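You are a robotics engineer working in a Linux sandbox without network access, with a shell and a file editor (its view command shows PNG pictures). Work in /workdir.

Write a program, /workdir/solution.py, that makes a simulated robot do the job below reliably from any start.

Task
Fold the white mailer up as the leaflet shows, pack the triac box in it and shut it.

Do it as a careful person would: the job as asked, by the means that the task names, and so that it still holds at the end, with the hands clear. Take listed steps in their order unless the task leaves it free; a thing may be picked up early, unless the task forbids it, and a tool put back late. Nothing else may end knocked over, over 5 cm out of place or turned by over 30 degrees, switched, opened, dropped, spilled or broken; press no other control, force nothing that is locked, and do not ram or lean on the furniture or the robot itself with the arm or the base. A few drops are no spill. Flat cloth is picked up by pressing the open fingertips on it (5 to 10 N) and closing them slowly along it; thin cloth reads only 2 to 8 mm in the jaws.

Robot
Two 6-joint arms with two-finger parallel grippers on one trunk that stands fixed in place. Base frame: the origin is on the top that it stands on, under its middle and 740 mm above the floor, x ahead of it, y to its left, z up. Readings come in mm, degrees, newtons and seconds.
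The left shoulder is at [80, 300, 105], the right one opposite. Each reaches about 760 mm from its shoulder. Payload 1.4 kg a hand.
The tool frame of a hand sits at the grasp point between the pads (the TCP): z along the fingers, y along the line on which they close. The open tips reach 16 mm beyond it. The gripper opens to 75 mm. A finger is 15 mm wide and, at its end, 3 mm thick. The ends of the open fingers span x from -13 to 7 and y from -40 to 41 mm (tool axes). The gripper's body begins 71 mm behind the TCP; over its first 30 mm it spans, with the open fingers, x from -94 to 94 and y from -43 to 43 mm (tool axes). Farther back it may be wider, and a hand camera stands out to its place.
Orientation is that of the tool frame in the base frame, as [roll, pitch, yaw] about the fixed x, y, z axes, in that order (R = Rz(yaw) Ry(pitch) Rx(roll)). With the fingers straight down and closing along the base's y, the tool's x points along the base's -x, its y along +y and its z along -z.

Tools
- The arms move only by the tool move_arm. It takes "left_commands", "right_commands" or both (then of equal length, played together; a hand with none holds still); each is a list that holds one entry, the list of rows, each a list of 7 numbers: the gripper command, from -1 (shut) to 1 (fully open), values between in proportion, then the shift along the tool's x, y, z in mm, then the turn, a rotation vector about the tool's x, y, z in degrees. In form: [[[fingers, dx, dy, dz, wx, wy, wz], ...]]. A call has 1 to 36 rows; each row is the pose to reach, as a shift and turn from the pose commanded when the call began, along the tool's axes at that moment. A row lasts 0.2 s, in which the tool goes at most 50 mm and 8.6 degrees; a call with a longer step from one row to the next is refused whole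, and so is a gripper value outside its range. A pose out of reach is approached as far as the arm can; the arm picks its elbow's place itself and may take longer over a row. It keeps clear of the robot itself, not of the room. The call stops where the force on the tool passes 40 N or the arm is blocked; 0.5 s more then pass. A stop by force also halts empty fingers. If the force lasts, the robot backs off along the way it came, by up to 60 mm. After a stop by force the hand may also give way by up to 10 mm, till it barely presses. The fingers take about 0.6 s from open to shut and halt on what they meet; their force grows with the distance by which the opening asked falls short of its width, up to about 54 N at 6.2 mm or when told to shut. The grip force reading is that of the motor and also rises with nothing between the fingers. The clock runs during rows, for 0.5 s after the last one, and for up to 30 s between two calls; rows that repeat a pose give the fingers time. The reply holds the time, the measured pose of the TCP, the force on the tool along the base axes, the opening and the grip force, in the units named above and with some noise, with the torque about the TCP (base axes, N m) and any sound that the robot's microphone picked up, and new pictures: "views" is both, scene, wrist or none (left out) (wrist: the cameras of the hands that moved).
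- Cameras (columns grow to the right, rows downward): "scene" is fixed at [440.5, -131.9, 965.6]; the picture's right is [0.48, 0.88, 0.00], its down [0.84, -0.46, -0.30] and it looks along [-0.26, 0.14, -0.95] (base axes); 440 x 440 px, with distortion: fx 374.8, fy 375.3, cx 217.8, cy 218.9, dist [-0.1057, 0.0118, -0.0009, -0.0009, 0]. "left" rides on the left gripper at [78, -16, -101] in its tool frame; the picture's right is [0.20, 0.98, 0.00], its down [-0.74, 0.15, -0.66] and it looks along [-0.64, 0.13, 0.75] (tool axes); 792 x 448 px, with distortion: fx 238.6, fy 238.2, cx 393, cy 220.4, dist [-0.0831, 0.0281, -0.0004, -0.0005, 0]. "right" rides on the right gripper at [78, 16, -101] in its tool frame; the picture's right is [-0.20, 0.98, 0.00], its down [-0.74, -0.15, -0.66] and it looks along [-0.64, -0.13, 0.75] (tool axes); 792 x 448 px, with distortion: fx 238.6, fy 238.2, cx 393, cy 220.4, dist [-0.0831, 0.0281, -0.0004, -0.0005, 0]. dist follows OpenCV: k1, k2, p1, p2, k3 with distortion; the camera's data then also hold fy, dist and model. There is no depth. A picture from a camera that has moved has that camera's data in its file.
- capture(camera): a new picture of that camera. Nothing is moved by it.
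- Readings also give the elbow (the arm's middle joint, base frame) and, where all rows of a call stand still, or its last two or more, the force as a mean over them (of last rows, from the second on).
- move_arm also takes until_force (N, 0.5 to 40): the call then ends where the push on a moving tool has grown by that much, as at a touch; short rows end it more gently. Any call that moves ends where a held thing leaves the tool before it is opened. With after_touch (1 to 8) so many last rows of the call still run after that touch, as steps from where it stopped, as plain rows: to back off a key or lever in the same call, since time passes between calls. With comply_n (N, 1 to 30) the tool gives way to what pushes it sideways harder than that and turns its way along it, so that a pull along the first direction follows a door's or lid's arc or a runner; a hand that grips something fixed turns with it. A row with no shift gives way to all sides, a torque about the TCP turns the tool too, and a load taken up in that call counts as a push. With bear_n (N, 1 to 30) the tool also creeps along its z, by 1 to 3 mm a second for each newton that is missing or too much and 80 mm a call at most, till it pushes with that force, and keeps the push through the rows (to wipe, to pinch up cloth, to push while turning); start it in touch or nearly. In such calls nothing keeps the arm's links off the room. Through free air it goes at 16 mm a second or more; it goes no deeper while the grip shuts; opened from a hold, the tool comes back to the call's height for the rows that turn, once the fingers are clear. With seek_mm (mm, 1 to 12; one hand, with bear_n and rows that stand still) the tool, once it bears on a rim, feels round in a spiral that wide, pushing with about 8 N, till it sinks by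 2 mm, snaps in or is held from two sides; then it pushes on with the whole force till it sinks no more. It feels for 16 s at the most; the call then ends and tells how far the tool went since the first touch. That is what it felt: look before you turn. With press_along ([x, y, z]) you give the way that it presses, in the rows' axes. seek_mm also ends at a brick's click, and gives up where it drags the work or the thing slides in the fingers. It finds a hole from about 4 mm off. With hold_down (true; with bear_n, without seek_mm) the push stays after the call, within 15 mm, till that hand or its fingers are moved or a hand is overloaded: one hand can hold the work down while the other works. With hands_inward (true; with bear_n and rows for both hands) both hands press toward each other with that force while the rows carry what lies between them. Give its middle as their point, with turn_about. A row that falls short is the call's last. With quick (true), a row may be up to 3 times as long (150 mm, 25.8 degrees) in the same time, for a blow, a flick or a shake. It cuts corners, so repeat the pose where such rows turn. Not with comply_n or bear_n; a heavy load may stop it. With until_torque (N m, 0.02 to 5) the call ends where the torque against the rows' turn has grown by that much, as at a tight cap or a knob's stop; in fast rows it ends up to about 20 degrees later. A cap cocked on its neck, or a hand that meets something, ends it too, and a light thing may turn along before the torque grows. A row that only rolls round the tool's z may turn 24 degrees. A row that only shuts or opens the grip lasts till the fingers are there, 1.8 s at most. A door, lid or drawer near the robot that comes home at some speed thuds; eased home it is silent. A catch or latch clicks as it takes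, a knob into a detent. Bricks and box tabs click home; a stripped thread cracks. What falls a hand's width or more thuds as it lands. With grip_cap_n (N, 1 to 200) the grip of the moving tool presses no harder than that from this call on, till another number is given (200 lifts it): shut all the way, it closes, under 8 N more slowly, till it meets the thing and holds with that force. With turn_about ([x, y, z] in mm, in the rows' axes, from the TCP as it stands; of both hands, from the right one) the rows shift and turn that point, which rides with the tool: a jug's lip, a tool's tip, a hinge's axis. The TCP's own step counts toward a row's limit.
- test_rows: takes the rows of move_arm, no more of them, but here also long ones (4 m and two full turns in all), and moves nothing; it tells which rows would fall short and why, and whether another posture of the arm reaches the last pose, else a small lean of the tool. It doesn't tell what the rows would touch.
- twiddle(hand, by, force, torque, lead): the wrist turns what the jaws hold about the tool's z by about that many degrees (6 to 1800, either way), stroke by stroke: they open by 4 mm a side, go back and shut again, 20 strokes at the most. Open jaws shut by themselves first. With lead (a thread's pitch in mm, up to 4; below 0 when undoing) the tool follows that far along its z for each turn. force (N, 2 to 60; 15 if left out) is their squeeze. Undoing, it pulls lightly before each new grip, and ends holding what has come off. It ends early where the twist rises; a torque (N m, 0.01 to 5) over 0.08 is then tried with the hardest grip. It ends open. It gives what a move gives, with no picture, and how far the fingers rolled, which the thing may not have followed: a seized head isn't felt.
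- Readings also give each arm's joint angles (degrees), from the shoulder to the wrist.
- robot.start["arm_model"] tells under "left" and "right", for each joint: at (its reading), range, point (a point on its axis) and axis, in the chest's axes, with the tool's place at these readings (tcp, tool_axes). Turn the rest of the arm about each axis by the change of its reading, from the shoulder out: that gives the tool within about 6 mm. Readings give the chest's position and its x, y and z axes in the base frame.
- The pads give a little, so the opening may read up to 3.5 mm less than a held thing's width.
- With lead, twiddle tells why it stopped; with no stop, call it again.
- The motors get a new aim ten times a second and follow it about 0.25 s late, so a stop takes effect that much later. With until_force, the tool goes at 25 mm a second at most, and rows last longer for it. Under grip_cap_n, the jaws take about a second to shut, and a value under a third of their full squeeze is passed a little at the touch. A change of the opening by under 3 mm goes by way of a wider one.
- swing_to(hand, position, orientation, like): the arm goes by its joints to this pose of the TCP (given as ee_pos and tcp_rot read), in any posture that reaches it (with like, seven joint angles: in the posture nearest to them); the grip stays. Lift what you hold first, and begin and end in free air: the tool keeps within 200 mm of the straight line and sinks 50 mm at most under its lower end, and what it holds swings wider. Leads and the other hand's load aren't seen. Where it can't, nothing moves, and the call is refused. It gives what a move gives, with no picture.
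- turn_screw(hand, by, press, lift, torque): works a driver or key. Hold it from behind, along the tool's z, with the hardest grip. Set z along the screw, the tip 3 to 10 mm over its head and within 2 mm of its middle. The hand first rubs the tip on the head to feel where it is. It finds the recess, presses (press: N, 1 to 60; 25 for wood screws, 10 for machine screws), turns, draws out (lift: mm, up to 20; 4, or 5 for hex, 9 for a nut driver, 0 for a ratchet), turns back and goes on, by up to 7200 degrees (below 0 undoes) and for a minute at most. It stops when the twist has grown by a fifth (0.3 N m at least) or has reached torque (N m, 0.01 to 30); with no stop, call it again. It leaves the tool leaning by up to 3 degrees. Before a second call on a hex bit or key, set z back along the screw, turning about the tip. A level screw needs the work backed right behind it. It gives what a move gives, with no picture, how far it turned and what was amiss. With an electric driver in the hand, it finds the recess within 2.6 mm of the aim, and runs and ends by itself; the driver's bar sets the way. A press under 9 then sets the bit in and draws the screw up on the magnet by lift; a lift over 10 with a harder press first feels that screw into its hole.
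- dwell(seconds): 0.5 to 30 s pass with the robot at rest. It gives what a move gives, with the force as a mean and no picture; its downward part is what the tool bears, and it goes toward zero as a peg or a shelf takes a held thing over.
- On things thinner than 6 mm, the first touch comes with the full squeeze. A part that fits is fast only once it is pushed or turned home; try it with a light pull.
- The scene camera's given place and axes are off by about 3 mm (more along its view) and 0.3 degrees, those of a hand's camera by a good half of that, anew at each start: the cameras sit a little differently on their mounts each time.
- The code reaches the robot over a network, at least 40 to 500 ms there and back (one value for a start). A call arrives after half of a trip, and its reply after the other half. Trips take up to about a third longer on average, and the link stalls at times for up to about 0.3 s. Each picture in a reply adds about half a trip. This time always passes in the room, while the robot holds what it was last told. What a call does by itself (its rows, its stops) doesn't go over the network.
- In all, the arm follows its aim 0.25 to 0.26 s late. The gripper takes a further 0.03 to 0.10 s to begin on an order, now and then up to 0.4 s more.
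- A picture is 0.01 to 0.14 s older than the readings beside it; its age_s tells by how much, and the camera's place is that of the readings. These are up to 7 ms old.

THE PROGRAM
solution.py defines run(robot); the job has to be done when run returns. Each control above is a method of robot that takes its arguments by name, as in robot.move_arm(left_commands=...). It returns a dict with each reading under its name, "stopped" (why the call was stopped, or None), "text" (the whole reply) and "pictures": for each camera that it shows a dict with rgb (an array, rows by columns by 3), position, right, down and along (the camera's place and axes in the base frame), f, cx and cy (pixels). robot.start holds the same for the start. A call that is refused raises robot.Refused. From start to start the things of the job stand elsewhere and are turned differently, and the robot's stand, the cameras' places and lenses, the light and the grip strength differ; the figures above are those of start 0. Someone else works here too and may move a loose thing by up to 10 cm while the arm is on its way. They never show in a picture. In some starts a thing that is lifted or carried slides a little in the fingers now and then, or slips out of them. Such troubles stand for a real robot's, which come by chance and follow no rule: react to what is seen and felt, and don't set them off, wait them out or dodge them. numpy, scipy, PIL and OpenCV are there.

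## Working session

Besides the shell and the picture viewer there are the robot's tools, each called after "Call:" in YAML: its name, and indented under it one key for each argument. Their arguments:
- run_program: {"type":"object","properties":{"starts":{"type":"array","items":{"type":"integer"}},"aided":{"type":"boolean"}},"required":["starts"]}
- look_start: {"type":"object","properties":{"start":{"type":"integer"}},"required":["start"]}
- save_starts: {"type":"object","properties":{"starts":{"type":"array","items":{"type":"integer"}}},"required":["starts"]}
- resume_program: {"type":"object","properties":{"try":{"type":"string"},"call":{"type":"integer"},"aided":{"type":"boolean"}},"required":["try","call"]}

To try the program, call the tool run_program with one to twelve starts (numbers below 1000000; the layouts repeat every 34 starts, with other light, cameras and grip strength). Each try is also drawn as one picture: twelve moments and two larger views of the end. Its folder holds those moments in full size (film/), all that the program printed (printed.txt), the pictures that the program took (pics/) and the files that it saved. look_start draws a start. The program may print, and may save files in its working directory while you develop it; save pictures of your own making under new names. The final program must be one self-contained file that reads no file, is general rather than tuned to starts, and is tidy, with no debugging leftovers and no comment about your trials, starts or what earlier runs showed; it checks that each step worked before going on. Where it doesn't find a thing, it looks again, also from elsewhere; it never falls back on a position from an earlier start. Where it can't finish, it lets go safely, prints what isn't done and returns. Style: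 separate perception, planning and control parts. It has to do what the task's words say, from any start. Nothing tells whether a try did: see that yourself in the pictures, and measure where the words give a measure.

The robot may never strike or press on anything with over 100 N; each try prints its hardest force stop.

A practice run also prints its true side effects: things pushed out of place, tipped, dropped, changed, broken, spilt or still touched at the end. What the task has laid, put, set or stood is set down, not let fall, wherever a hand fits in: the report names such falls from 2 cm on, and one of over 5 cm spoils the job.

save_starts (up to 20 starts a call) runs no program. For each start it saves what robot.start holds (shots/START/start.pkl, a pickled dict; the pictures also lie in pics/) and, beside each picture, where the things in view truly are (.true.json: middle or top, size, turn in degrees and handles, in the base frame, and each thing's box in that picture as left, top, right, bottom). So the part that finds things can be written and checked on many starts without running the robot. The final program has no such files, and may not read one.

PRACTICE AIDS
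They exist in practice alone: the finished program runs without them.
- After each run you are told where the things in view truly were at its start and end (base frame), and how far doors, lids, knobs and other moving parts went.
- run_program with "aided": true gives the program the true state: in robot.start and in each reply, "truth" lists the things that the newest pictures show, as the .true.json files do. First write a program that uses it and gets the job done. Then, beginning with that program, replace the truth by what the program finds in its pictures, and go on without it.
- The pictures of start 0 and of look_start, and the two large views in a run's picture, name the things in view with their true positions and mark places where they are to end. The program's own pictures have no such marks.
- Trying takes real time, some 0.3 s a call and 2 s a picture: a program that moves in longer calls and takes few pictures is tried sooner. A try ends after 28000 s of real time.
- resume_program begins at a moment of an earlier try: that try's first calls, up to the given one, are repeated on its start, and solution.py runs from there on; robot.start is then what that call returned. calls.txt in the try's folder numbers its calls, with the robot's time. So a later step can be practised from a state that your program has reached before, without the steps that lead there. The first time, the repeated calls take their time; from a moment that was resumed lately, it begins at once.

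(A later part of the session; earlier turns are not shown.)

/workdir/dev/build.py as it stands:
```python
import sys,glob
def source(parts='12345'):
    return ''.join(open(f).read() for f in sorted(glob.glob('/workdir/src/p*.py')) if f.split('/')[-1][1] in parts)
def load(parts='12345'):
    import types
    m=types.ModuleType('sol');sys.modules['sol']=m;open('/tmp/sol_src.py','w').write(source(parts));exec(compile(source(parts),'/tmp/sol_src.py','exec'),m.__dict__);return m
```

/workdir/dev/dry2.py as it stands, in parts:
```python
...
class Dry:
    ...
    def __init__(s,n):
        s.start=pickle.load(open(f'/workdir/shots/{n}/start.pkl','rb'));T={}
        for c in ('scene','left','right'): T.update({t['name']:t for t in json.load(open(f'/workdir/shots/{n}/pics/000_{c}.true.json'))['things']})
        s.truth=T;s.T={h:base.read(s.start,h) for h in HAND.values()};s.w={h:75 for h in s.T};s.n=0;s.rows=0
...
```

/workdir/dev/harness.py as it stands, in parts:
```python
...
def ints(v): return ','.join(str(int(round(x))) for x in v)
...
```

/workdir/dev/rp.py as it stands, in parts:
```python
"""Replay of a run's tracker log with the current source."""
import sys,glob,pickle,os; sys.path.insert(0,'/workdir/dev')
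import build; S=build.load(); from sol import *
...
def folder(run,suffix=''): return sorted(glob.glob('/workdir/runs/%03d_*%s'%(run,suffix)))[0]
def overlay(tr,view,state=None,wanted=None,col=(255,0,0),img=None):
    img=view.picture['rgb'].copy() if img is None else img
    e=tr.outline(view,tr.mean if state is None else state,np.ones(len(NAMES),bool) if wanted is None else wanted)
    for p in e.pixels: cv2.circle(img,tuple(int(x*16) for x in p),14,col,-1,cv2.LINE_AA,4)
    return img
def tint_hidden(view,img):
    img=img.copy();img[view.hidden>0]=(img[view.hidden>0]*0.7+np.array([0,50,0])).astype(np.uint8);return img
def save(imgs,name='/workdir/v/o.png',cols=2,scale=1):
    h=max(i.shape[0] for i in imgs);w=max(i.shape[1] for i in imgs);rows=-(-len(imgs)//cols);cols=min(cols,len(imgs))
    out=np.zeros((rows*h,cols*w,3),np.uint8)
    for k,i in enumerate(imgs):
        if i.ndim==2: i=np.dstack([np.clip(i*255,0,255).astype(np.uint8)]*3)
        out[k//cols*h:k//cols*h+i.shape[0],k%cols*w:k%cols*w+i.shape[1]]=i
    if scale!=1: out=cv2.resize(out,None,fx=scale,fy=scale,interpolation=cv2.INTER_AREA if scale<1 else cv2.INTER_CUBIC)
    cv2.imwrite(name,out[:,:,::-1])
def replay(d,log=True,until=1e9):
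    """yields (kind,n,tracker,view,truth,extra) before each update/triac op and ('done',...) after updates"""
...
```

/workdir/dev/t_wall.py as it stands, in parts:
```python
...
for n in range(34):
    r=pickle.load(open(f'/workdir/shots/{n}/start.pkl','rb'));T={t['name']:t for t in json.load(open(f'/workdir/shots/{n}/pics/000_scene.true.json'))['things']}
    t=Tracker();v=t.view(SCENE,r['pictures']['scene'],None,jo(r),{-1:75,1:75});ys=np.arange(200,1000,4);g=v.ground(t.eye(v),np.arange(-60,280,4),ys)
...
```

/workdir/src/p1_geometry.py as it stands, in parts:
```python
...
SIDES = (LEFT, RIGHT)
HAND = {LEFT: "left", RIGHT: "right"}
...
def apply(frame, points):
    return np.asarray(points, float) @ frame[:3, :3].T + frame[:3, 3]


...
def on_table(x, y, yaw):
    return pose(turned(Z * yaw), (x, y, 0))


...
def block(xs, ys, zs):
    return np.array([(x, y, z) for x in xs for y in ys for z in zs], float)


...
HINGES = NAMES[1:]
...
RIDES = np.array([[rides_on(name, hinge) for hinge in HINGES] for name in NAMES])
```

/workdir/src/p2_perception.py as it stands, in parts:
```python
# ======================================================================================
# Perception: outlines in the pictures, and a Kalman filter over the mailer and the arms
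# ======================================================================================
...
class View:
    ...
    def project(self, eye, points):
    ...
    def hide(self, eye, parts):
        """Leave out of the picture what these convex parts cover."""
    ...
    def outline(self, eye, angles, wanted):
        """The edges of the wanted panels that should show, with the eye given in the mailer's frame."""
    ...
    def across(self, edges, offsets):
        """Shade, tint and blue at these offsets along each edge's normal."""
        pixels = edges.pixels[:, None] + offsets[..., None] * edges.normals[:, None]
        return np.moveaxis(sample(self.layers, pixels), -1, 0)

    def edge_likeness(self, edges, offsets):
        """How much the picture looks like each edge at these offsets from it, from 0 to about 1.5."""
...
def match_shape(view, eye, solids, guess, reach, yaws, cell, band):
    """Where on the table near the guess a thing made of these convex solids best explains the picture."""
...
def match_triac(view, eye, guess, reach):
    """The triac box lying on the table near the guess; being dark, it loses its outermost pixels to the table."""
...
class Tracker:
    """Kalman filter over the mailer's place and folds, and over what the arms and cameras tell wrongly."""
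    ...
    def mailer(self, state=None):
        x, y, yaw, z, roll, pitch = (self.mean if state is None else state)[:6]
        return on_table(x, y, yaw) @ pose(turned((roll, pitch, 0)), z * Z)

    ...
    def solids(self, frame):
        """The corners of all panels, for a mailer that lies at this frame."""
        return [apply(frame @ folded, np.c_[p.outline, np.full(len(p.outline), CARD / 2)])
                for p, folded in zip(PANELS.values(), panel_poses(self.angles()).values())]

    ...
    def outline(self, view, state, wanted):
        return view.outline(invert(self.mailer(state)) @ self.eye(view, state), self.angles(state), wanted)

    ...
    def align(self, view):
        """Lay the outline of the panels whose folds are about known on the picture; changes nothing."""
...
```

Call:
run_program:
  starts: [4,6]
  aided: true

```text
start 4: the program ran to its end; ended at 372 s after 140 calls; force stops 0; side effects: none; picture: runs/044_start4/film.png
truly, at the start (base frame, mm): white mailer middle [194.0, -152.0, 2.0], turned 98.0 degrees; triac box middle [185.0, 144.0, 14.0], turned 69.0 degrees; white mailer inside top [190.0, -153.0, 3.0], turned 98.0 degrees; white mailer left front ear middle [283.0, -247.0, 2.0], turned to -0.0 degrees (shut 90.0, open 0.0); white mailer left inner wall middle [218.0, -317.0, 2.0], turned to 0.0 degrees (shut 90.0, open 0.0); white mailer left wall top middle [214.0, -290.0, 2.0], turned to -0.0 degrees (shut 90.0, open 0.0); white mailer left outer wall middle [210.0, -263.0, 2.0], turned to -0.0 degrees (shut 90.0, open 0.0); white mailer front wall middle [268.0, -141.0, 2.0], turned to 0.0 degrees (shut 90.0, open 0.0); white mailer left back ear middle [136.0, -269.0, 2.0], turned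 to 0.0 degrees (shut 90.0, open 0.0); white mailer right front ear middle [251.0, -35.0, 2.0], turned to -0.0 degrees (shut 90.0, open 0.0); white mailer back wall middle [119.0, -163.0, 2.0], turned to -0.0 degrees (shut 90.0, open 0.0); white mailer right outer wall middle [177.0, -41.0, 2.0], turned to -0.0 degrees (shut 90.0, open 0.0); white mailer left lid wing middle [59.0, -267.0, 2.0], turned to 0.0 degrees (shut 90.0, open 0.0); white mailer lid middle [46.0, -174.0, 2.0], turned to -0.0 degrees (shut 90.0, open 0.0); white mailer right back ear middle [105.0, -57.0, 2.0], turned to 0.0 degrees (shut 90.0, open 0.0)
truly, at the end (base frame, mm): white mailer middle [240.0, 71.0, 2.0], turned -170.0 degrees; triac box middle [223.0, 348.0, 14.0], turned -179.0 degrees; white mailer inside top [241.0, 67.0, 3.0], turned -170.0 degrees; white mailer left front ear middle [334.0, 153.0, 21.0], turned to -11.4 degrees (shut 90.0, open 0.0); white mailer front wall middle [230.0, 130.0, 24.0], turned to 69.9 degrees (shut 90.0, open 0.0); white mailer left wall top middle [378.0, 96.0, 1.0], turned to -0.0 degrees (shut 90.0, open 0.0); white mailer left outer wall middle [351.0, 91.0, 1.0], turned to -0.3 degrees (shut 90.0, open 0.0); white mailer left inner wall middle [404.0, 101.0, 1.0], turned to -0.0 degrees (shut 90.0, open 0.0); white mailer tuck flap middle [258.0, -29.0, 162.0], turned to -0.0 degrees (shut 90.0, open 0.0); white mailer left back ear middle [356.0, 33.0, 23.0], turned to -0.8 degrees (shut 90.0, open 0.0); white mailer left lid wing middle [347.0, 8.0, 96.0], turned to 1.3 degrees (shut 90.0, open 0.0); white mailer lid middle [255.0, -8.0, 95.0], turned to -0.3 degrees (shut 90.0, open 0.0); white mailer right front ear middle [124.0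, 114.0, 21.0], turned to -11.1 degrees (shut 90.0, open 0.0); white mailer back wall middle [251.0, 13.0, 25.0], turned to 72.8 degrees (shut 90.0, open 0.0); white mailer right lid wing middle [162.0, -26.0, 96.0], turned to 0.0 degrees (shut 90.0, open 0.0); white mailer right outer wall middle [130.0, 51.0, 2.0], turned to 0.0 degrees (shut 90.0, open 0.0)
truly, parts that move: white mailer left front ear turns from 90 (shut) to 0 (open) degrees: -0 at the start, -25 to -0 on the way, -11.4 at the end; white mailer left inner wall turns from 90 (shut) to 0 (open) degrees: 0 at the start, 0 to 0 on the way, -0 at the end; white mailer left wall top turns from 90 (shut) to 0 (open) degrees: -0 at the start, -0 to -0 on the way, -0 at the end; white mailer left outer wall turns from 90 (shut) to 0 (open) degrees: -0 at the start, -0.3 to -0 on the way, -0.3 at the end; white mailer front wall turns from 90 (shut) to 0 (open) degrees: 0 at the start, 0 to 145.1 on the way, 69.9 at the end; white mailer left back ear turns from 90 (shut) to 0 (open) degrees: 0 at the start, -5.1 to 0 on the way, -0.8 at the end; white mailer right front ear turns from 90 (shut) to 0 (open) degrees: -0 at the start, -25 to 0.2 on the way, -11.1 at the end; white mailer back wall turns from 90 (shut) to 0 (open) degrees: -0 at the start, -0 to 138.1 on the way, 72.8 at the end

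start 6: the program ran to its end; ended at 139 s after 50 calls; force stops 0; side effects: none; picture: runs/044_start6/film.png
truly, at the start (base frame, mm): white mailer middle [160.0, 140.0, 2.0], turned 98.0 degrees; triac box middle [127.0, 575.0, 14.0], turned -125.0 degrees; white mailer inside top [156.0, 140.0, 3.0], turned 98.0 degrees; white mailer right front ear middle [218.0, 257.0, 2.0], turned to -0.0 degrees (shut 90.0, open 0.0); white mailer front wall middle [235.0, 151.0, 2.0], turned to 0.0 degrees (shut 90.0, open 0.0); white mailer right outer wall middle [144.0, 251.0, 2.0], turned to -0.0 degrees (shut 90.0, open 0.0); white mailer right wall top middle [140.0, 278.0, 2.0], turned to 0.0 degrees (shut 90.0, open 0.0); white mailer right inner wall middle [136.0, 305.0, 2.0], turned to 0.0 degrees (shut 90.0, open 0.0); white mailer left front ear middle [249.0, 45.0, 2.0], turned to -0.0 degrees (shut 90.0, open 0.0); white mailer right back ear middle [71.0, 235.0, 2.0], turned to 0.0 degrees (shut 90.0, open 0.0); white mailer left outer wall middle [177.0, 29.0, 2.0], turned to -0.0 degrees (shut 90.0, open 0.0); white mailer left inner wall middle [185.0, -24.0, 2.0], turned to 0.0 degrees (shut 90.0, open 0.0); white mailer back wall middle [85.0, 129.0, 2.0], turned to -0.0 degrees (shut 90.0, open 0.0); white mailer left wall top middle [181.0, 2.0, 2.0], turned to -0.0 degrees (shut 90.0, open 0.0); scrap tray middle [55.0, -495.0, 13.0], turned 88.0 degrees; white mailer left back ear middle [103.0, 23.0, 2.0], turned to 0.0 degrees (shut 90.0, open 0.0)
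truly, at the end (base frame, mm): white mailer middle [160.0, 140.0, 2.0], turned 98.0 degrees; triac box middle [127.0, 575.0, 14.0], turned -125.0 degrees; white mailer inside top [156.0, 140.0, 3.0], turned 98.0 degrees; white mailer right front ear middle [218.0, 257.0, 2.0], turned to -0.0 degrees (shut 90.0, open 0.0); white mailer front wall middle [235.0, 151.0, 2.0], turned to 0.0 degrees (shut 90.0, open 0.0); white mailer right outer wall middle [144.0, 251.0, 2.0], turned to -0.0 degrees (shut 90.0, open 0.0); white mailer right wall top middle [140.0, 278.0, 2.0], turned to 0.0 degrees (shut 90.0, open 0.0); white mailer right inner wall middle [136.0, 305.0, 2.0], turned to 0.0 degrees (shut 90.0, open 0.0); white mailer left front ear middle [249.0, 45.0, 2.0], turned to -0.0 degrees (shut 90.0, open 0.0); white mailer right back ear middle [71.0, 235.0, 2.0], turned to 0.0 degrees (shut 90.0, open 0.0); white mailer back wall middle [85.0, 129.0, 2.0], turned to -0.0 degrees (shut 90.0, open 0.0); white mailer left outer wall middle [177.0, 29.0, 2.0], turned to -0.0 degrees (shut 90.0, open 0.0); white mailer left inner wall middle [185.0, -24.0, 2.0], turned to 0.0 degrees (shut 90.0, open 0.0); white mailer left wall top middle [181.0, 2.0, 2.0], turned to -0.0 degrees (shut 90.0, open 0.0); white mailer right lid wing middle [-3.0, 211.0, 2.0], turned to 0.0 degrees (shut 90.0, open 0.0); scrap tray middle [55.0, -495.0, 13.0], turned 88.0 degrees
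truly, parts that move: white mailer right front ear turns from 90 (shut) to 0 (open) degrees: -0 at the start, -0 to -0 on the way, -0 at the end; white mailer front wall turns from 90 (shut) to 0 (open) degrees: 0 at the start, 0 to 0 on the way, 0 at the end; white mailer right outer wall turns from 90 (shut) to 0 (open) degrees: -0 at the start, -0 to -0 on the way, -0 at the end; white mailer right wall top turns from 90 (shut) to 0 (open) degrees: 0 at the start, 0 to 0 on the way, 0 at the end; white mailer right inner wall turns from 90 (shut) to 0 (open) degrees: 0 at the start, 0 to 0 on the way, 0 at the end; white mailer left front ear turns from 90 (shut) to 0 (open) degrees: -0 at the start, -0 to -0 on the way, -0 at the end; white mailer right back ear turns from 90 (shut) to 0 (open) degrees: 0 at the start, 0 to 0 on the way, 0 at the end; white mailer left outer wall turns from 90 (shut) to 0 (open) degrees: -0 at the start, -0 to -0 on the way, -0 at the end
```

```bash
cd /workdir && ./o
```

```text
04:53:49
== 044_start4
0 find the mailer #0 04:45  @194,-152,98 t0
 #1 S? ok 54/96/0 e-4,-2,1 |
 #3 R ok 201/96/0 e-10,0,1 |
 #5 R ok 128/95/0 e-14,5,1 |
 #7 R ok 180/93/0 e-15,6,1 |
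 #9 R ok 146/98/0 e-15,5,1 |
 #13 L ok 191/91/0 e-9,4,0 |
 #15 L ok 178/93/0 e-8,2,-1 |
 #17 L ok 123/95/0 e-8,2,-1 |
 #19 L ok 192/92/0 e-7,2,-1 |
1 make room for the mailer #20 04:46 
 #22 L ok 157/93/0 e-8,2,-1 |
 edge 291.0
 #25 triac L 184,143,68 185,144,14,69
 #27 triac L 161,193,70 157,189,14,71
 #29 triac L 158,190,70 157,189,14,71
2 slide the mailer to the table's edge #35 04:47 
 #37 R ok 194/96/0 e-8,1,-1 |
 #43 R ok 197/83/0 e0,-1,-2 | @245,52,-177 t0
3 raise the back wall #44 04:48 
 #46 L ok 246/95/0 e-1,-1,-1 |
 #48 L ok 211/96/0 e-1,-1,-1 |
 #50 L ok 235/90/0 e-1,-1,-1 |
 #53 R ok 187/76/0 e-1,-1,-1 |
 #55 R ok 200/84/0 e-2,-2,-2 |
 #57 R ok 171/81/0 e-2,-2,-2 |
 #60 L ok 122/96/0 e-3,-2,-2 |
 #64 R ok 83/53/0 e-3,-2,-2 |
 #68 L ok 81/93/0 e-3,-4,-2 | B49
 #84 L ok 81/95/0 e0,-11,-1 B+9? | B81 @240,69,-174 t0
 #86 L ok 85/95/0 e-1,-10,-1 B+9? |
4 raise the front wall #86 04:50 
 #89 R ok 44/66/0 e-2,-7,-2 B+9? |
 #94 L ok 139/93/0 e-3,-6,-2 |
 #112 L ok 123/77/0 e-3,-3,-1 lfe+11 rfe+11 | F86 lfe-11 rfe-11
 #117 L ok 144/86/0 e-3,-3,-1 lfe+11 rfe+11 |
 #130 L ok 102/79/0 e-4,-3,-2 F+49 lfe+11 rfe+11 | F70 @241,74,-172 t0
Setback at 'raise the front wall': the front stands at 119 degrees
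  !#133 left hand out of reach, : row 4 (row 4: joint 4 at its end (1 is at the shoulder); short by 12.0 mm and 0.0 degrees)
  !#138 right hand out of reach, : row 8 (row 8: joint 4 at its end (1 is at the shoulder); short by 20.0 mm and 0.0 degrees)
Not done: raise the front wall
end #140 04:53 err 23,-8,4,-14,26,3 -13,1,7,27,5,32
== 044_start6
0 find the mailer #0 04:45  @160,140,98 t0
 #1 S? ok 80/95/0 e0,7,0 |
 #3 L ok 182/95/0 e-1,7,0 |
 #5 L ok 154/99/0 e-1,3,0 |
 #7 L ok 97/100/0 e-2,1,0 |
 #10 L ok 167/98/0 e-2,1,0 |
 #13 R ok 168/93/0 e-2,1,0 |
 #15 R ok 179/93/0 e-3,0,0 |
 #17 R ok 155/93/0 e-3,0,0 |
 #19 R ok 143/97/0 e-3,0,0 |
1 make room for the mailer #20 04:46 
 #22 L ok 151/98/0 e-3,0,0 |
 edge 341.0
 #25 triac L False 127,575,14,-125
 #27 triac L False 127,575,14,-125
 #29 triac L False 127,575,14,-125
 #31 triac L False 127,575,14,-125
 #35 triac R False 127,575,14,-125
 #37 triac R False 127,575,14,-125
 #39 triac R False 127,575,14,-125
 #41 triac R False 127,575,14,-125
 #44 triac S False 127,575,14,-125
Setback at 'make room for the mailer': the triac box is not to be seen
Not done: make room for the mailer
end #50 04:48 err 8,5,-3,8,26,7 -1,-2,4,6,4,-3
```

```bash
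cd /workdir && python dev/rp.py 44 start4 "[84,89,112,130]" && python -c "
import cv2;i=cv2.imread('/workdir/v/o.png');cv2.imwrite('/workdir/v/o.png',cv2.resize(i,None,fx=.85,fy=.85,interpolation=cv2.INTER_AREA))"
```

```text
(no output)
```

View /workdir/v/o.png

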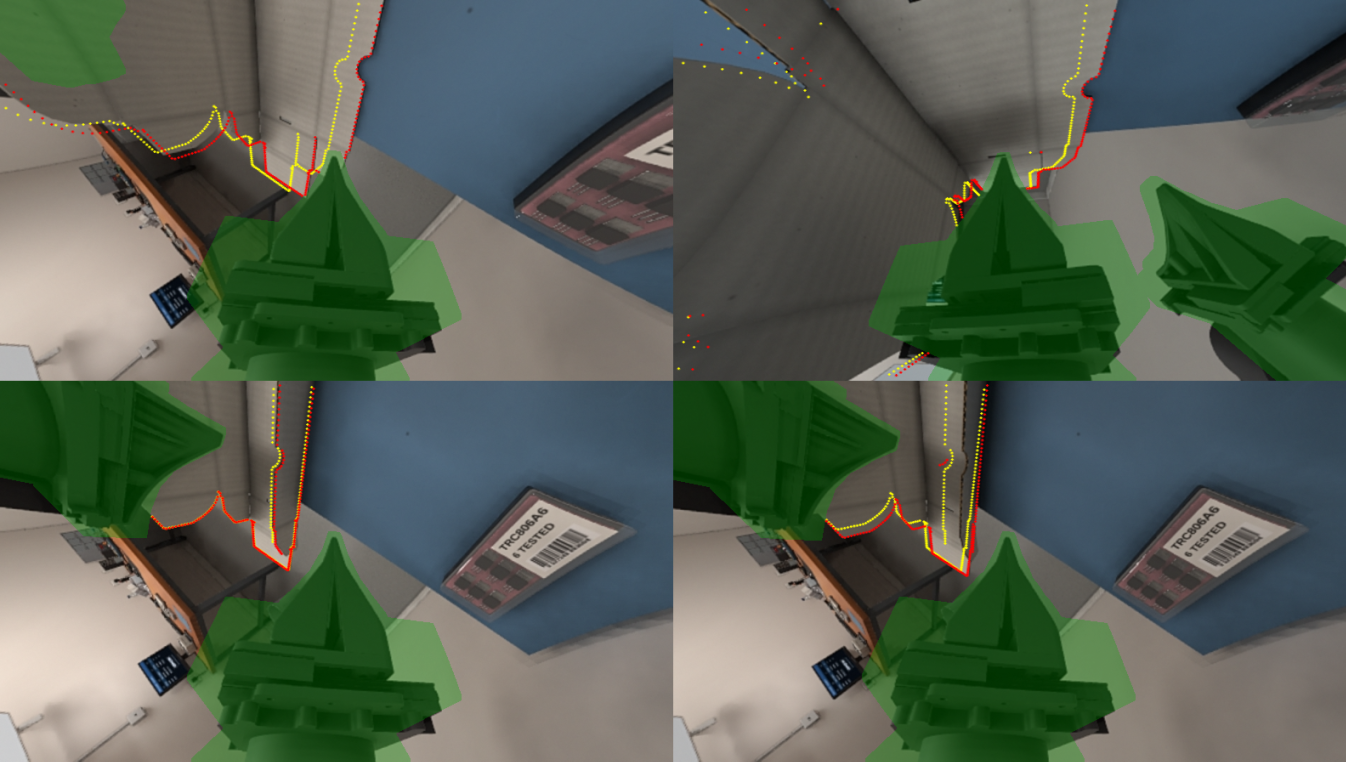

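```bash
cd /workdir && cat > /tmp/t.py <<'E'
import sys; sys.path.insert(0,'/workdir/dev')
from rp import *
im=[]
for kind,n,tr,view,t,x in replay(folder(44,'start4'),log=False,until=130):
    if kind=='update' and n in (84,130):
        name={84:'back',130:'front'}[n];mean,cov,fit=tr.align(view);index=tr.FOLDS[HINGES.index(name)];wanted=RIDES[:,HINGES.index(name)]
        out=[]
        for a in range(60,130,3):
            mean[index]=a;e=tr.outline(view,mean,wanted);o=np.zeros((len(e.rim),1))
            lk=np.max([view.edge_likeness(e,o+s) for s in (-1.5,0,1.5)],0)[:,0]
            out.append('%d:%d/%d'%(a,e.weight@(np.minimum(lk,.8)-.3-view.across(e,o-5)[2][:,0]),e.weight.sum()))
        print(n,t[name],*out)
        mean[index]=t[name];o=overlay(tr,view,mean,wanted)
        box=(slice(0,230),slice(270,450)) if n==130 else (slice(0,230),slice(90,420))
        im.append(cv2.resize(np.hstack([view.picture['rgb'][box],o[box]]),None,fx=2 if n==130 else 1.1,fy=2 if n==130 else 1.1,interpolation=cv2.INTER_CUBIC))
save(im)
E
python /tmp/t.py
```

```text
84 81.1 60:-9/61 63:-9/63 66:-9/64 69:-9/65 72:-9/68 75:-8/69 78:-7/69 81:-2/69 84:-1/69 87:-4/68 90:-7/69 93:-7/69 96:-8/70 99:-7/70 102:-7/71 105:-8/72 108:-8/70 111:-4/68 114:-2/67 117:-3/66 120:-8/66 123:-6/64 126:-9/68 129:-10/66
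130 69.6 60:1/93 63:3/93 66:11/93 69:7/93 72:0/93 75:1/93 78:0/91 81:1/91 84:0/91 87:1/91 90:3/87 93:3/87 96:4/87 99:4/87 102:4/86 105:4/86 108:4/84 111:5/84 114:7/71 117:10/54 120:11/48 123:12/46 126:12/44 129:12/44
```

View /workdir/v/o.png

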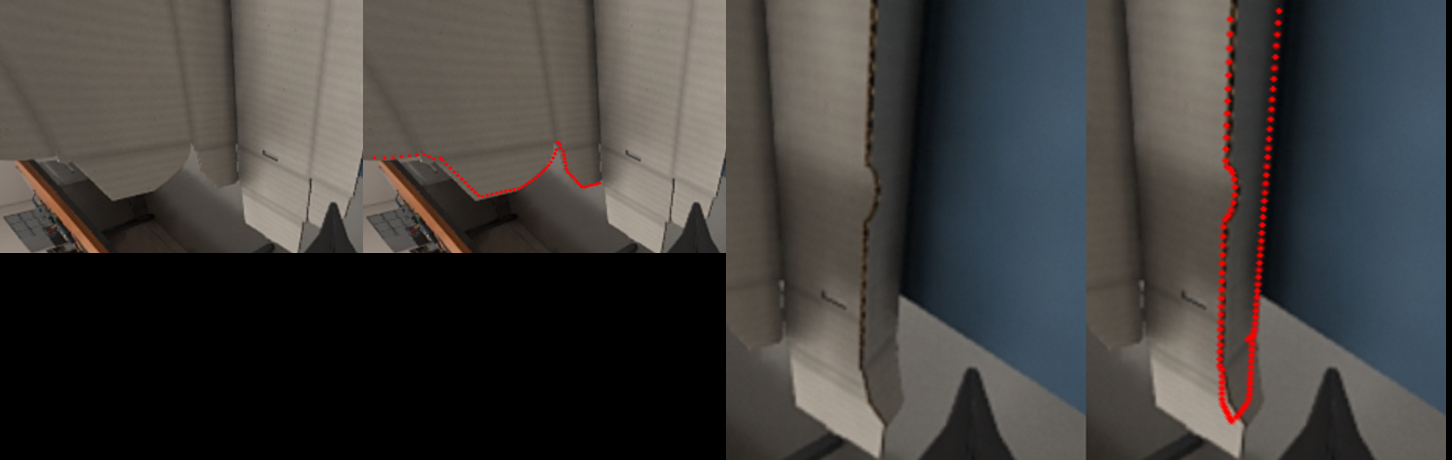

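```bash
cd /workdir && grep -n "^def " dev/st*.py dev/base.py | cut -c1-110 | head -70
```

```text
dev/st0.py:2:def park(b):
dev/st0.py:9:def slot_move(b,h,sx,dirx,goal):
dev/st0.py:25:def prepare(b):
dev/st1.py:3:def hold(b,s,R,x,y,f=20,g=None):
dev/st1.py:5:def unhold(b,up=30):
dev/st1.py:7:def SP(t): return Ry(t)@R_of([0,-1,0],[0,0,-1])     # jaws along X, camera to the front, body lea
dev/st1.py:8:def JR(t,l=0): return Ry(t)@Rx(l)@R_of([0,-1,0],[0,0,-1])
dev/st1.py:9:def G(w): return w/37.5-1
dev/st1.py:10:def lower_tip(w): return np.array([0,-w/2 if (SP(0)@[0,1,0])[0]<0 else w/2,16.])
dev/st1.py:11:def at(b,s):
dev/st1.py:13:def pry(b,s,hinge,edge,y,top,N,lift,down=4,w=40,lean=16,n=6,k=.6):
dev/st1.py:26:def arc(hinge,y,a,r,f,lean,name):
dev/st1.py:28:def press_down(b,s,name,y,lean,forces,dwell,r=39):
dev/st1.py:32:def back_wall(b,s=1):
dev/st1.py:46:def polar(b,s):
dev/st1.py:48:def push_arc(b,s,name,y,r,steps,out=.7):
dev/st1.py:54:def front_wall(b,s=-1):
dev/st2.py:2:def HR(t,l=0): return Rx(l)@Ry(t)@R_of([1,0,0],[0,0,-1])    # jaws along Y, camera outward, body 
dev/st2.py:4:def take(b,s,t=40):
dev/st2.py:8:def carry(b,s,goal,up=8):
dev/st2.py:13:def own(s,n): return ('r' if s>0 else 'l')+n
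dev/st2.py:14:def on(b,s,n,ang,p):
dev/st2.py:18:def retilt(b,s,t=40,f=8):
dev/st2.py:20:def ear(b,s,n,top=146,dwell=12):
dev/st2.py:30:def nudge_wall(b,s):
dev/st3.py:2:def JR(t,l=0): return Ry(t)@Rx(l)@R_of([0,-1,0],[0,0,-1])   # jaws along X, leaning out by t, to 
dev/st3.py:3:def chain_pt(b,s,o,t,i,x=174,d=1.5):
dev/st3.py:5:def A3(s,o,t,i): return {own(s,'o'):o,own(s,'t'):t,own(s,'i'):i}
dev/st3.py:6:def raise_box(b,s,up,roll,f=0):
dev/st3.py:8:def side_up(b,s):
dev/st3.py:18:def heard(b): return b.dry or 'click' in b.r['text'].split('heard')[-1]
dev/st3.py:19:def side_over(b,s):
dev/st4.py:2:def release(b,s):
dev/st4.py:4:def swap(b,s,goal):
dev/st4.py:6:def pack(b):
dev/st5.py:2:def steady(b,s):
dev/st5.py:5:def unsteady(b,s):
dev/st5.py:7:def wing(b,s,dwell=5):
dev/st5.py:20:def flap(b,s,top=112,dwell=4):
dev/st5.py:29:def wall_press(b,s,f=16):
dev/st5.py:33:def tuck(b,s,d=26,X=-25,ML=130,w=35):
dev/base.py:4:def unit(v):
dev/base.py:6:def pose(R,p):
dev/base.py:8:def inv(T):
dev/base.py:10:def rotv(v): return Rot.from_rotvec(np.asarray(v,float),degrees=True).as_matrix()
dev/base.py:11:def R_of(x,z):
dev/base.py:14:def turn(a,p,deg):
dev/base.py:19:def chain(side):
dev/base.py:22:def fk(side,q,links=False):
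dev/base.py:27:def ik(side,T):
dev/base.py:44:def margin(side,T):
dev/base.py:47:def read(r,h):
dev/base.py:49:def swing(robot,h,T):
dev/base.py:62:def jac(side,q,pt=None):
dev/base.py:68:def joints(r,h): return np.delete(np.array(r[h+'_joint angles'],float),2)
```

```bash
cd /workdir && sed -n 26,66p dev/st1.py; grep -n "def go" -A14 dev/base.py dev/bot.py 2>/dev/null | cut -c1-220 | head -30
```

```text
def arc(hinge,y,a,r,f,lean,name):
    c,sn=cs(a);return K(SP(lean),[hinge+r*c+3.5*sn,y,1.5+r*sn-3.5*c],[-f*sn,0,f*c],g=-1,ang={name:a})
def press_down(b,s,name,y,lean,forces,dwell,r=39):
    for a,f in forces:
        k=arc(51.5,y,a,r,0,lean,name);k['F']=f*np.array([-cs(15)[1],0,-cs(15)[0]]);b.go(s,k,step=5,hold=2);b.tell('f%d'%f,s)
    b.snap((180,10));b.wait(dwell);b.tell('dwell',s)
def back_wall(b,s=1):
    b.tag='bw';R=SP(49)
    b.glide(-s,K(R,[30,0,50],g=-1),hold=1);b.look(-s);hold(b,-s,R,30,0);b.tell('hold',-s)
    R=SP(57);y=98
    b.glide(s,K(R,[205,y,30],g=-1),hold=1);b.look(s)
    b.go(s,[K(R,[205,y,-22]),K(R,[172,y,-22])],hold=1,step=12);b.tell('under',s)
    def wing(a,f): return K(R,[51.5+118*cs(a)[0],y,118*cs(a)[1]],f*np.array([-cs(a)[1],0,cs(a)[0]]),ang=dict(B=max(a*.9,50*(f==0)),L=min(12,a*.5)*(f>0)))
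    b.go(s,[wing(a,2) for a in (10,25,42,60,76,90,105)],step=14,hold=10);b.tell('wing',s)
    b.go(s,[wing(a,0) for a in (90,70,50,38)]+[K(SP(62),[140,60,45]),K(SP(62),[105,0,28])],step=20,hold=1);b.tell('off',s)
    push_arc(b,s,'B',0,39,[(48,0,62),(62,3.5,60),(80,6,57),(98,7,52),(116,7,45),(135,7,37)])
    unhold(b,12);b.go(-s,[K(SP(49),[120,0,25]),K(SP(45),[220,0,30])],step=30);b.tell('left',s)
    press_down(b,s,'B',0,30,((143,12),(148,17)),20)
    b.go(s,[arc(51.5,0,a,35,0,55 if a<120 else 35,'B') for a in (140,130,110,90,75)]+[K(R,[140,0,50],ang=dict(B=90,L=0))],hold=1);b.tell('free',s)
    b.go(-s,K(SP(45),[130,30,50]))
def polar(b,s):
    p=at(b,s);x,z=p[0]-51.5,p[2]-1.5;r=np.hypot(x,z);return np.degrees(np.arctan2(z,x)+3.5/r),r
def push_arc(b,s,name,y,r,steps,out=.7):
    extra=0
    for a,f,lean in steps:
        k=arc(51.5,y,a,r,f+extra,lean,name);k['F']+=out*np.array([cs(a)[0],0,cs(a)[1]]);b.go(s,k,step=8,hold=1);b.tell('a%d'%a,s)
        if not b.dry:
            am,rm=polar(b,s);extra=np.clip(extra+.13*(a-am),-2,6);b.say('    a%d r%d x%.1f'%(am,rm,extra))
def front_wall(b,s=-1):
    b.tag='fw';R=JR(0,25)
    b.go(-s,[K(SP(50),[190,0,70]),K(JR(30,25),[160,-30,235]),K(JR(22,30),[50,-30,235]),K(JR(15,30),[-45,-30,225]),K(JR(3,28),[-45,-25,130]),K(R,[-40,-10,50])],step=35,hold=1);b.look(-s);b.go(-s,K(R,[0,-5,35]));hold(b,-s,R,0,-5,24);b.tell('hold',-s)
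    R=SP(55);y=70
    b.go(s,K(R,[120,y,25]),hold=1);b.look(s);b.go(s,[K(R,[120,y,-18]),K(R,[90,y,-18])],hold=1,step=12);b.tell('under',s)
    b.go(s,arc(51.5,y,0,39,2,55,'F'));push_arc(b,s,'F',y,40,[(15,4,55),(32,5.5,55),(50,6.5,55),(68,7,55),(86,7,55),(104,7,55),(120,7,55),(135,7,55)])
    press_down(b,s,'F',y,55,((143,11),(148,15)),20,40)
    b.go(s,[arc(51.5,y,a,39,0,55,'F') for a in (140,130,110,90,75)]+[K(R,[110,y,50],ang=dict(F=90))],hold=1);b.tell('free',s)
    unhold(b,70);b.go(s,K(SP(30),[230,0,90]));b.shot('scene');b.sync();b.tell('done')
```

```bash
cd /workdir && python - <<'E'
import sys; sys.path.insert(0,'dev')
from rp import *
im=[]
for kind,n,tr,view,t,x in replay(folder(44,'start6'),log=False,until=31):
    if kind=='triac' and n>28:
        eye=tr.eye(view);view.hide(eye,tr.solids(tr.mailer()));print(n,np.round(match_triac(view,eye,*x),2),np.round(match_triac(view,eye,(127,575),20),2))
        im.append(tint_hidden(view,view.picture['rgb']))
for kind,n,tr,view,t,x in replay(folder(44,'start4'),log=False,until=31):
    if kind=='triac':
        eye=tr.eye(view);view.hide(eye,tr.solids(tr.mailer()));print(n,np.round(match_triac(view,eye,*x),2))
        if n==29:
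            m=match_triac(view,eye,*x);img=view.picture['rgb'].copy()
            for p in view.project(eye,apply(on_table(*m[1:]),block((-50,50),(-26,26),(0,28)))): cv2.circle(img,tuple(p.astype(int).tolist()),2,(255,0,0),-1)
            im+=[img,view.blue]
save(im,scale=0.75)
E
```

```text
29 [3.7e-01 1.2e+02 5.8e+02 4.4e+01] [3.70e-01 1.21e+02 5.78e+02 4.40e+01]
31 [2.90e-01 1.24e+02 5.79e+02 4.40e+01] [2.90e-01 1.26e+02 5.76e+02 4.80e+01]
25 [  0.72 184.   143.    68.  ]
27 [  0.69 161.   193.    70.  ]
29 [  0.75 158.   190.    70.  ]
```

View /workdir/v/o.png

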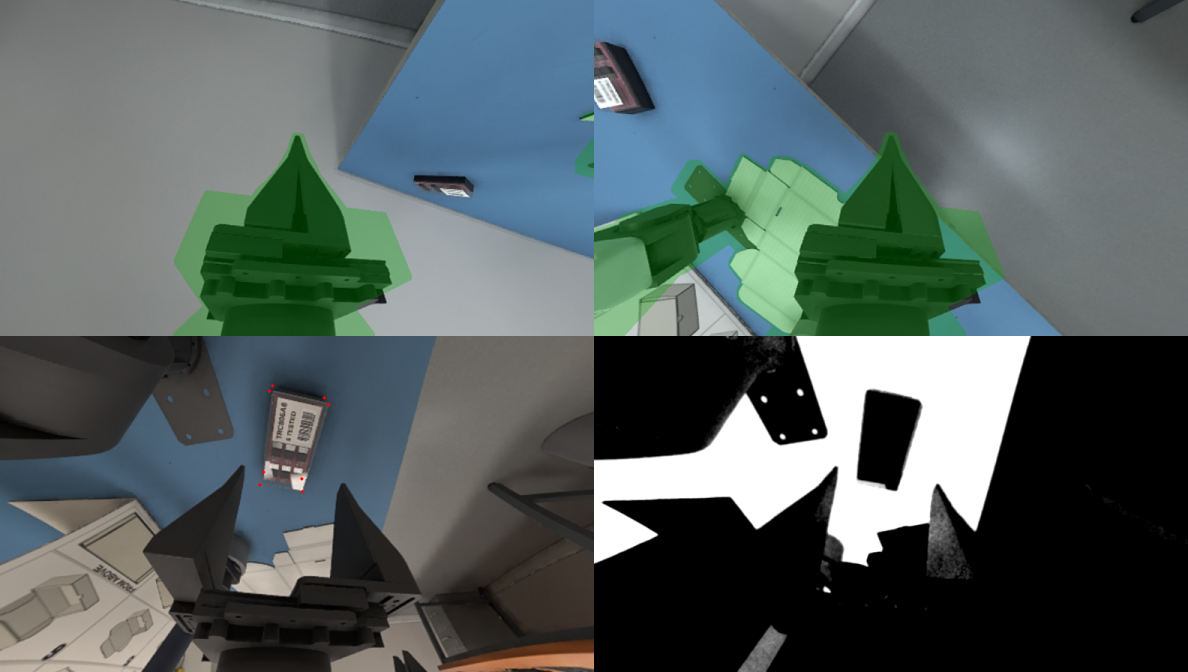

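```bash
cd /workdir && cat > /tmp/t.py <<'E'
import sys,json; sys.path.insert(0,'/workdir/dev')
from rp import *
V=[]
for run,s in ((44,'start6'),(44,'start4'),(43,'start33'),(43,'start4')):
    for kind,n,tr,view,t,x in replay(folder(run,s),log=False,until=40):
        if kind=='triac' and 'triac' in t['fresh'] and view.camera:
            eye=tr.eye(view);view.hide(eye,tr.solids(tr.mailer()));V.append((view,eye,t['triac']))
def jo(r): return {s:np.delete(np.array(r[HAND[s]+'_joint angles']),2) for s in SIDES}
for n in (0,1,2,3,4,5,7,8,11,12):
    r=pickle.load(open(f'/workdir/shots/{n}/start.pkl','rb'));T={t['name']:t for t in json.load(open(f'/workdir/shots/{n}/pics/000_scene.true.json'))['things']}
    t=Tracker();v=t.view(0,r['pictures']['scene'],None,jo(r),{-1:75,1:75});V.append((v,t.eye(v),T['triac box']))
for L,W,H in ((100,52,28),(100,52,20),(96,48,28),(96,48,22),(96,48,16),(93,45,22),(93,45,16),(90,42,20)):
    out=[]
    for v,eye,tb in V:
        lost=0.7*np.linalg.norm(eye[:3,3]-tb['centre'])/v.picture['f']
        so=[block((lost-L/2,L/2-lost),(lost-W/2,W/2-lost),(0,H))]
        f=match_shape(v,eye,so,np.array(tb['centre'][:2]),24,tb['yaw']+np.arange(-9,10,3),1.5,6);out.append(f.score*100)
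    print(L,W,H,ints(out))
E
python /tmp/t.py
```

```text
100 52 28 0,25,33,28,0,0,0,63,58,65,69,63,57,67,57,34,76,54,49,52,45,44,61,49
100 52 20 0,42,50,32,0,0,0,76,73,79,81,79,71,78,71,40,68,69,59,63,59,61,59,69
96 48 28 0,32,39,30,0,0,0,70,72,73,68,73,65,71,66,38,54,67,58,64,55,49,53,67
96 48 22 0,47,47,34,0,0,0,61,61,60,56,53,58,52,57,43,40,56,53,46,48,53,44,65
96 48 16 0,49,26,36,0,0,0,42,44,38,34,35,41,35,42,43,28,35,40,31,32,30,34,44
93 45 22 0,53,36,34,0,0,0,38,36,34,26,29,36,32,38,43,24,36,45,33,40,38,27,42
93 45 16 0,35,20,35,0,0,0,25,23,23,24,24,26,24,25,39,22,25,26,24,22,25,23,27
90 42 20 0,45,24,33,0,0,0,26,22,23,23,24,27,23,23,39,22,23,25,25,22,28,22,26
```

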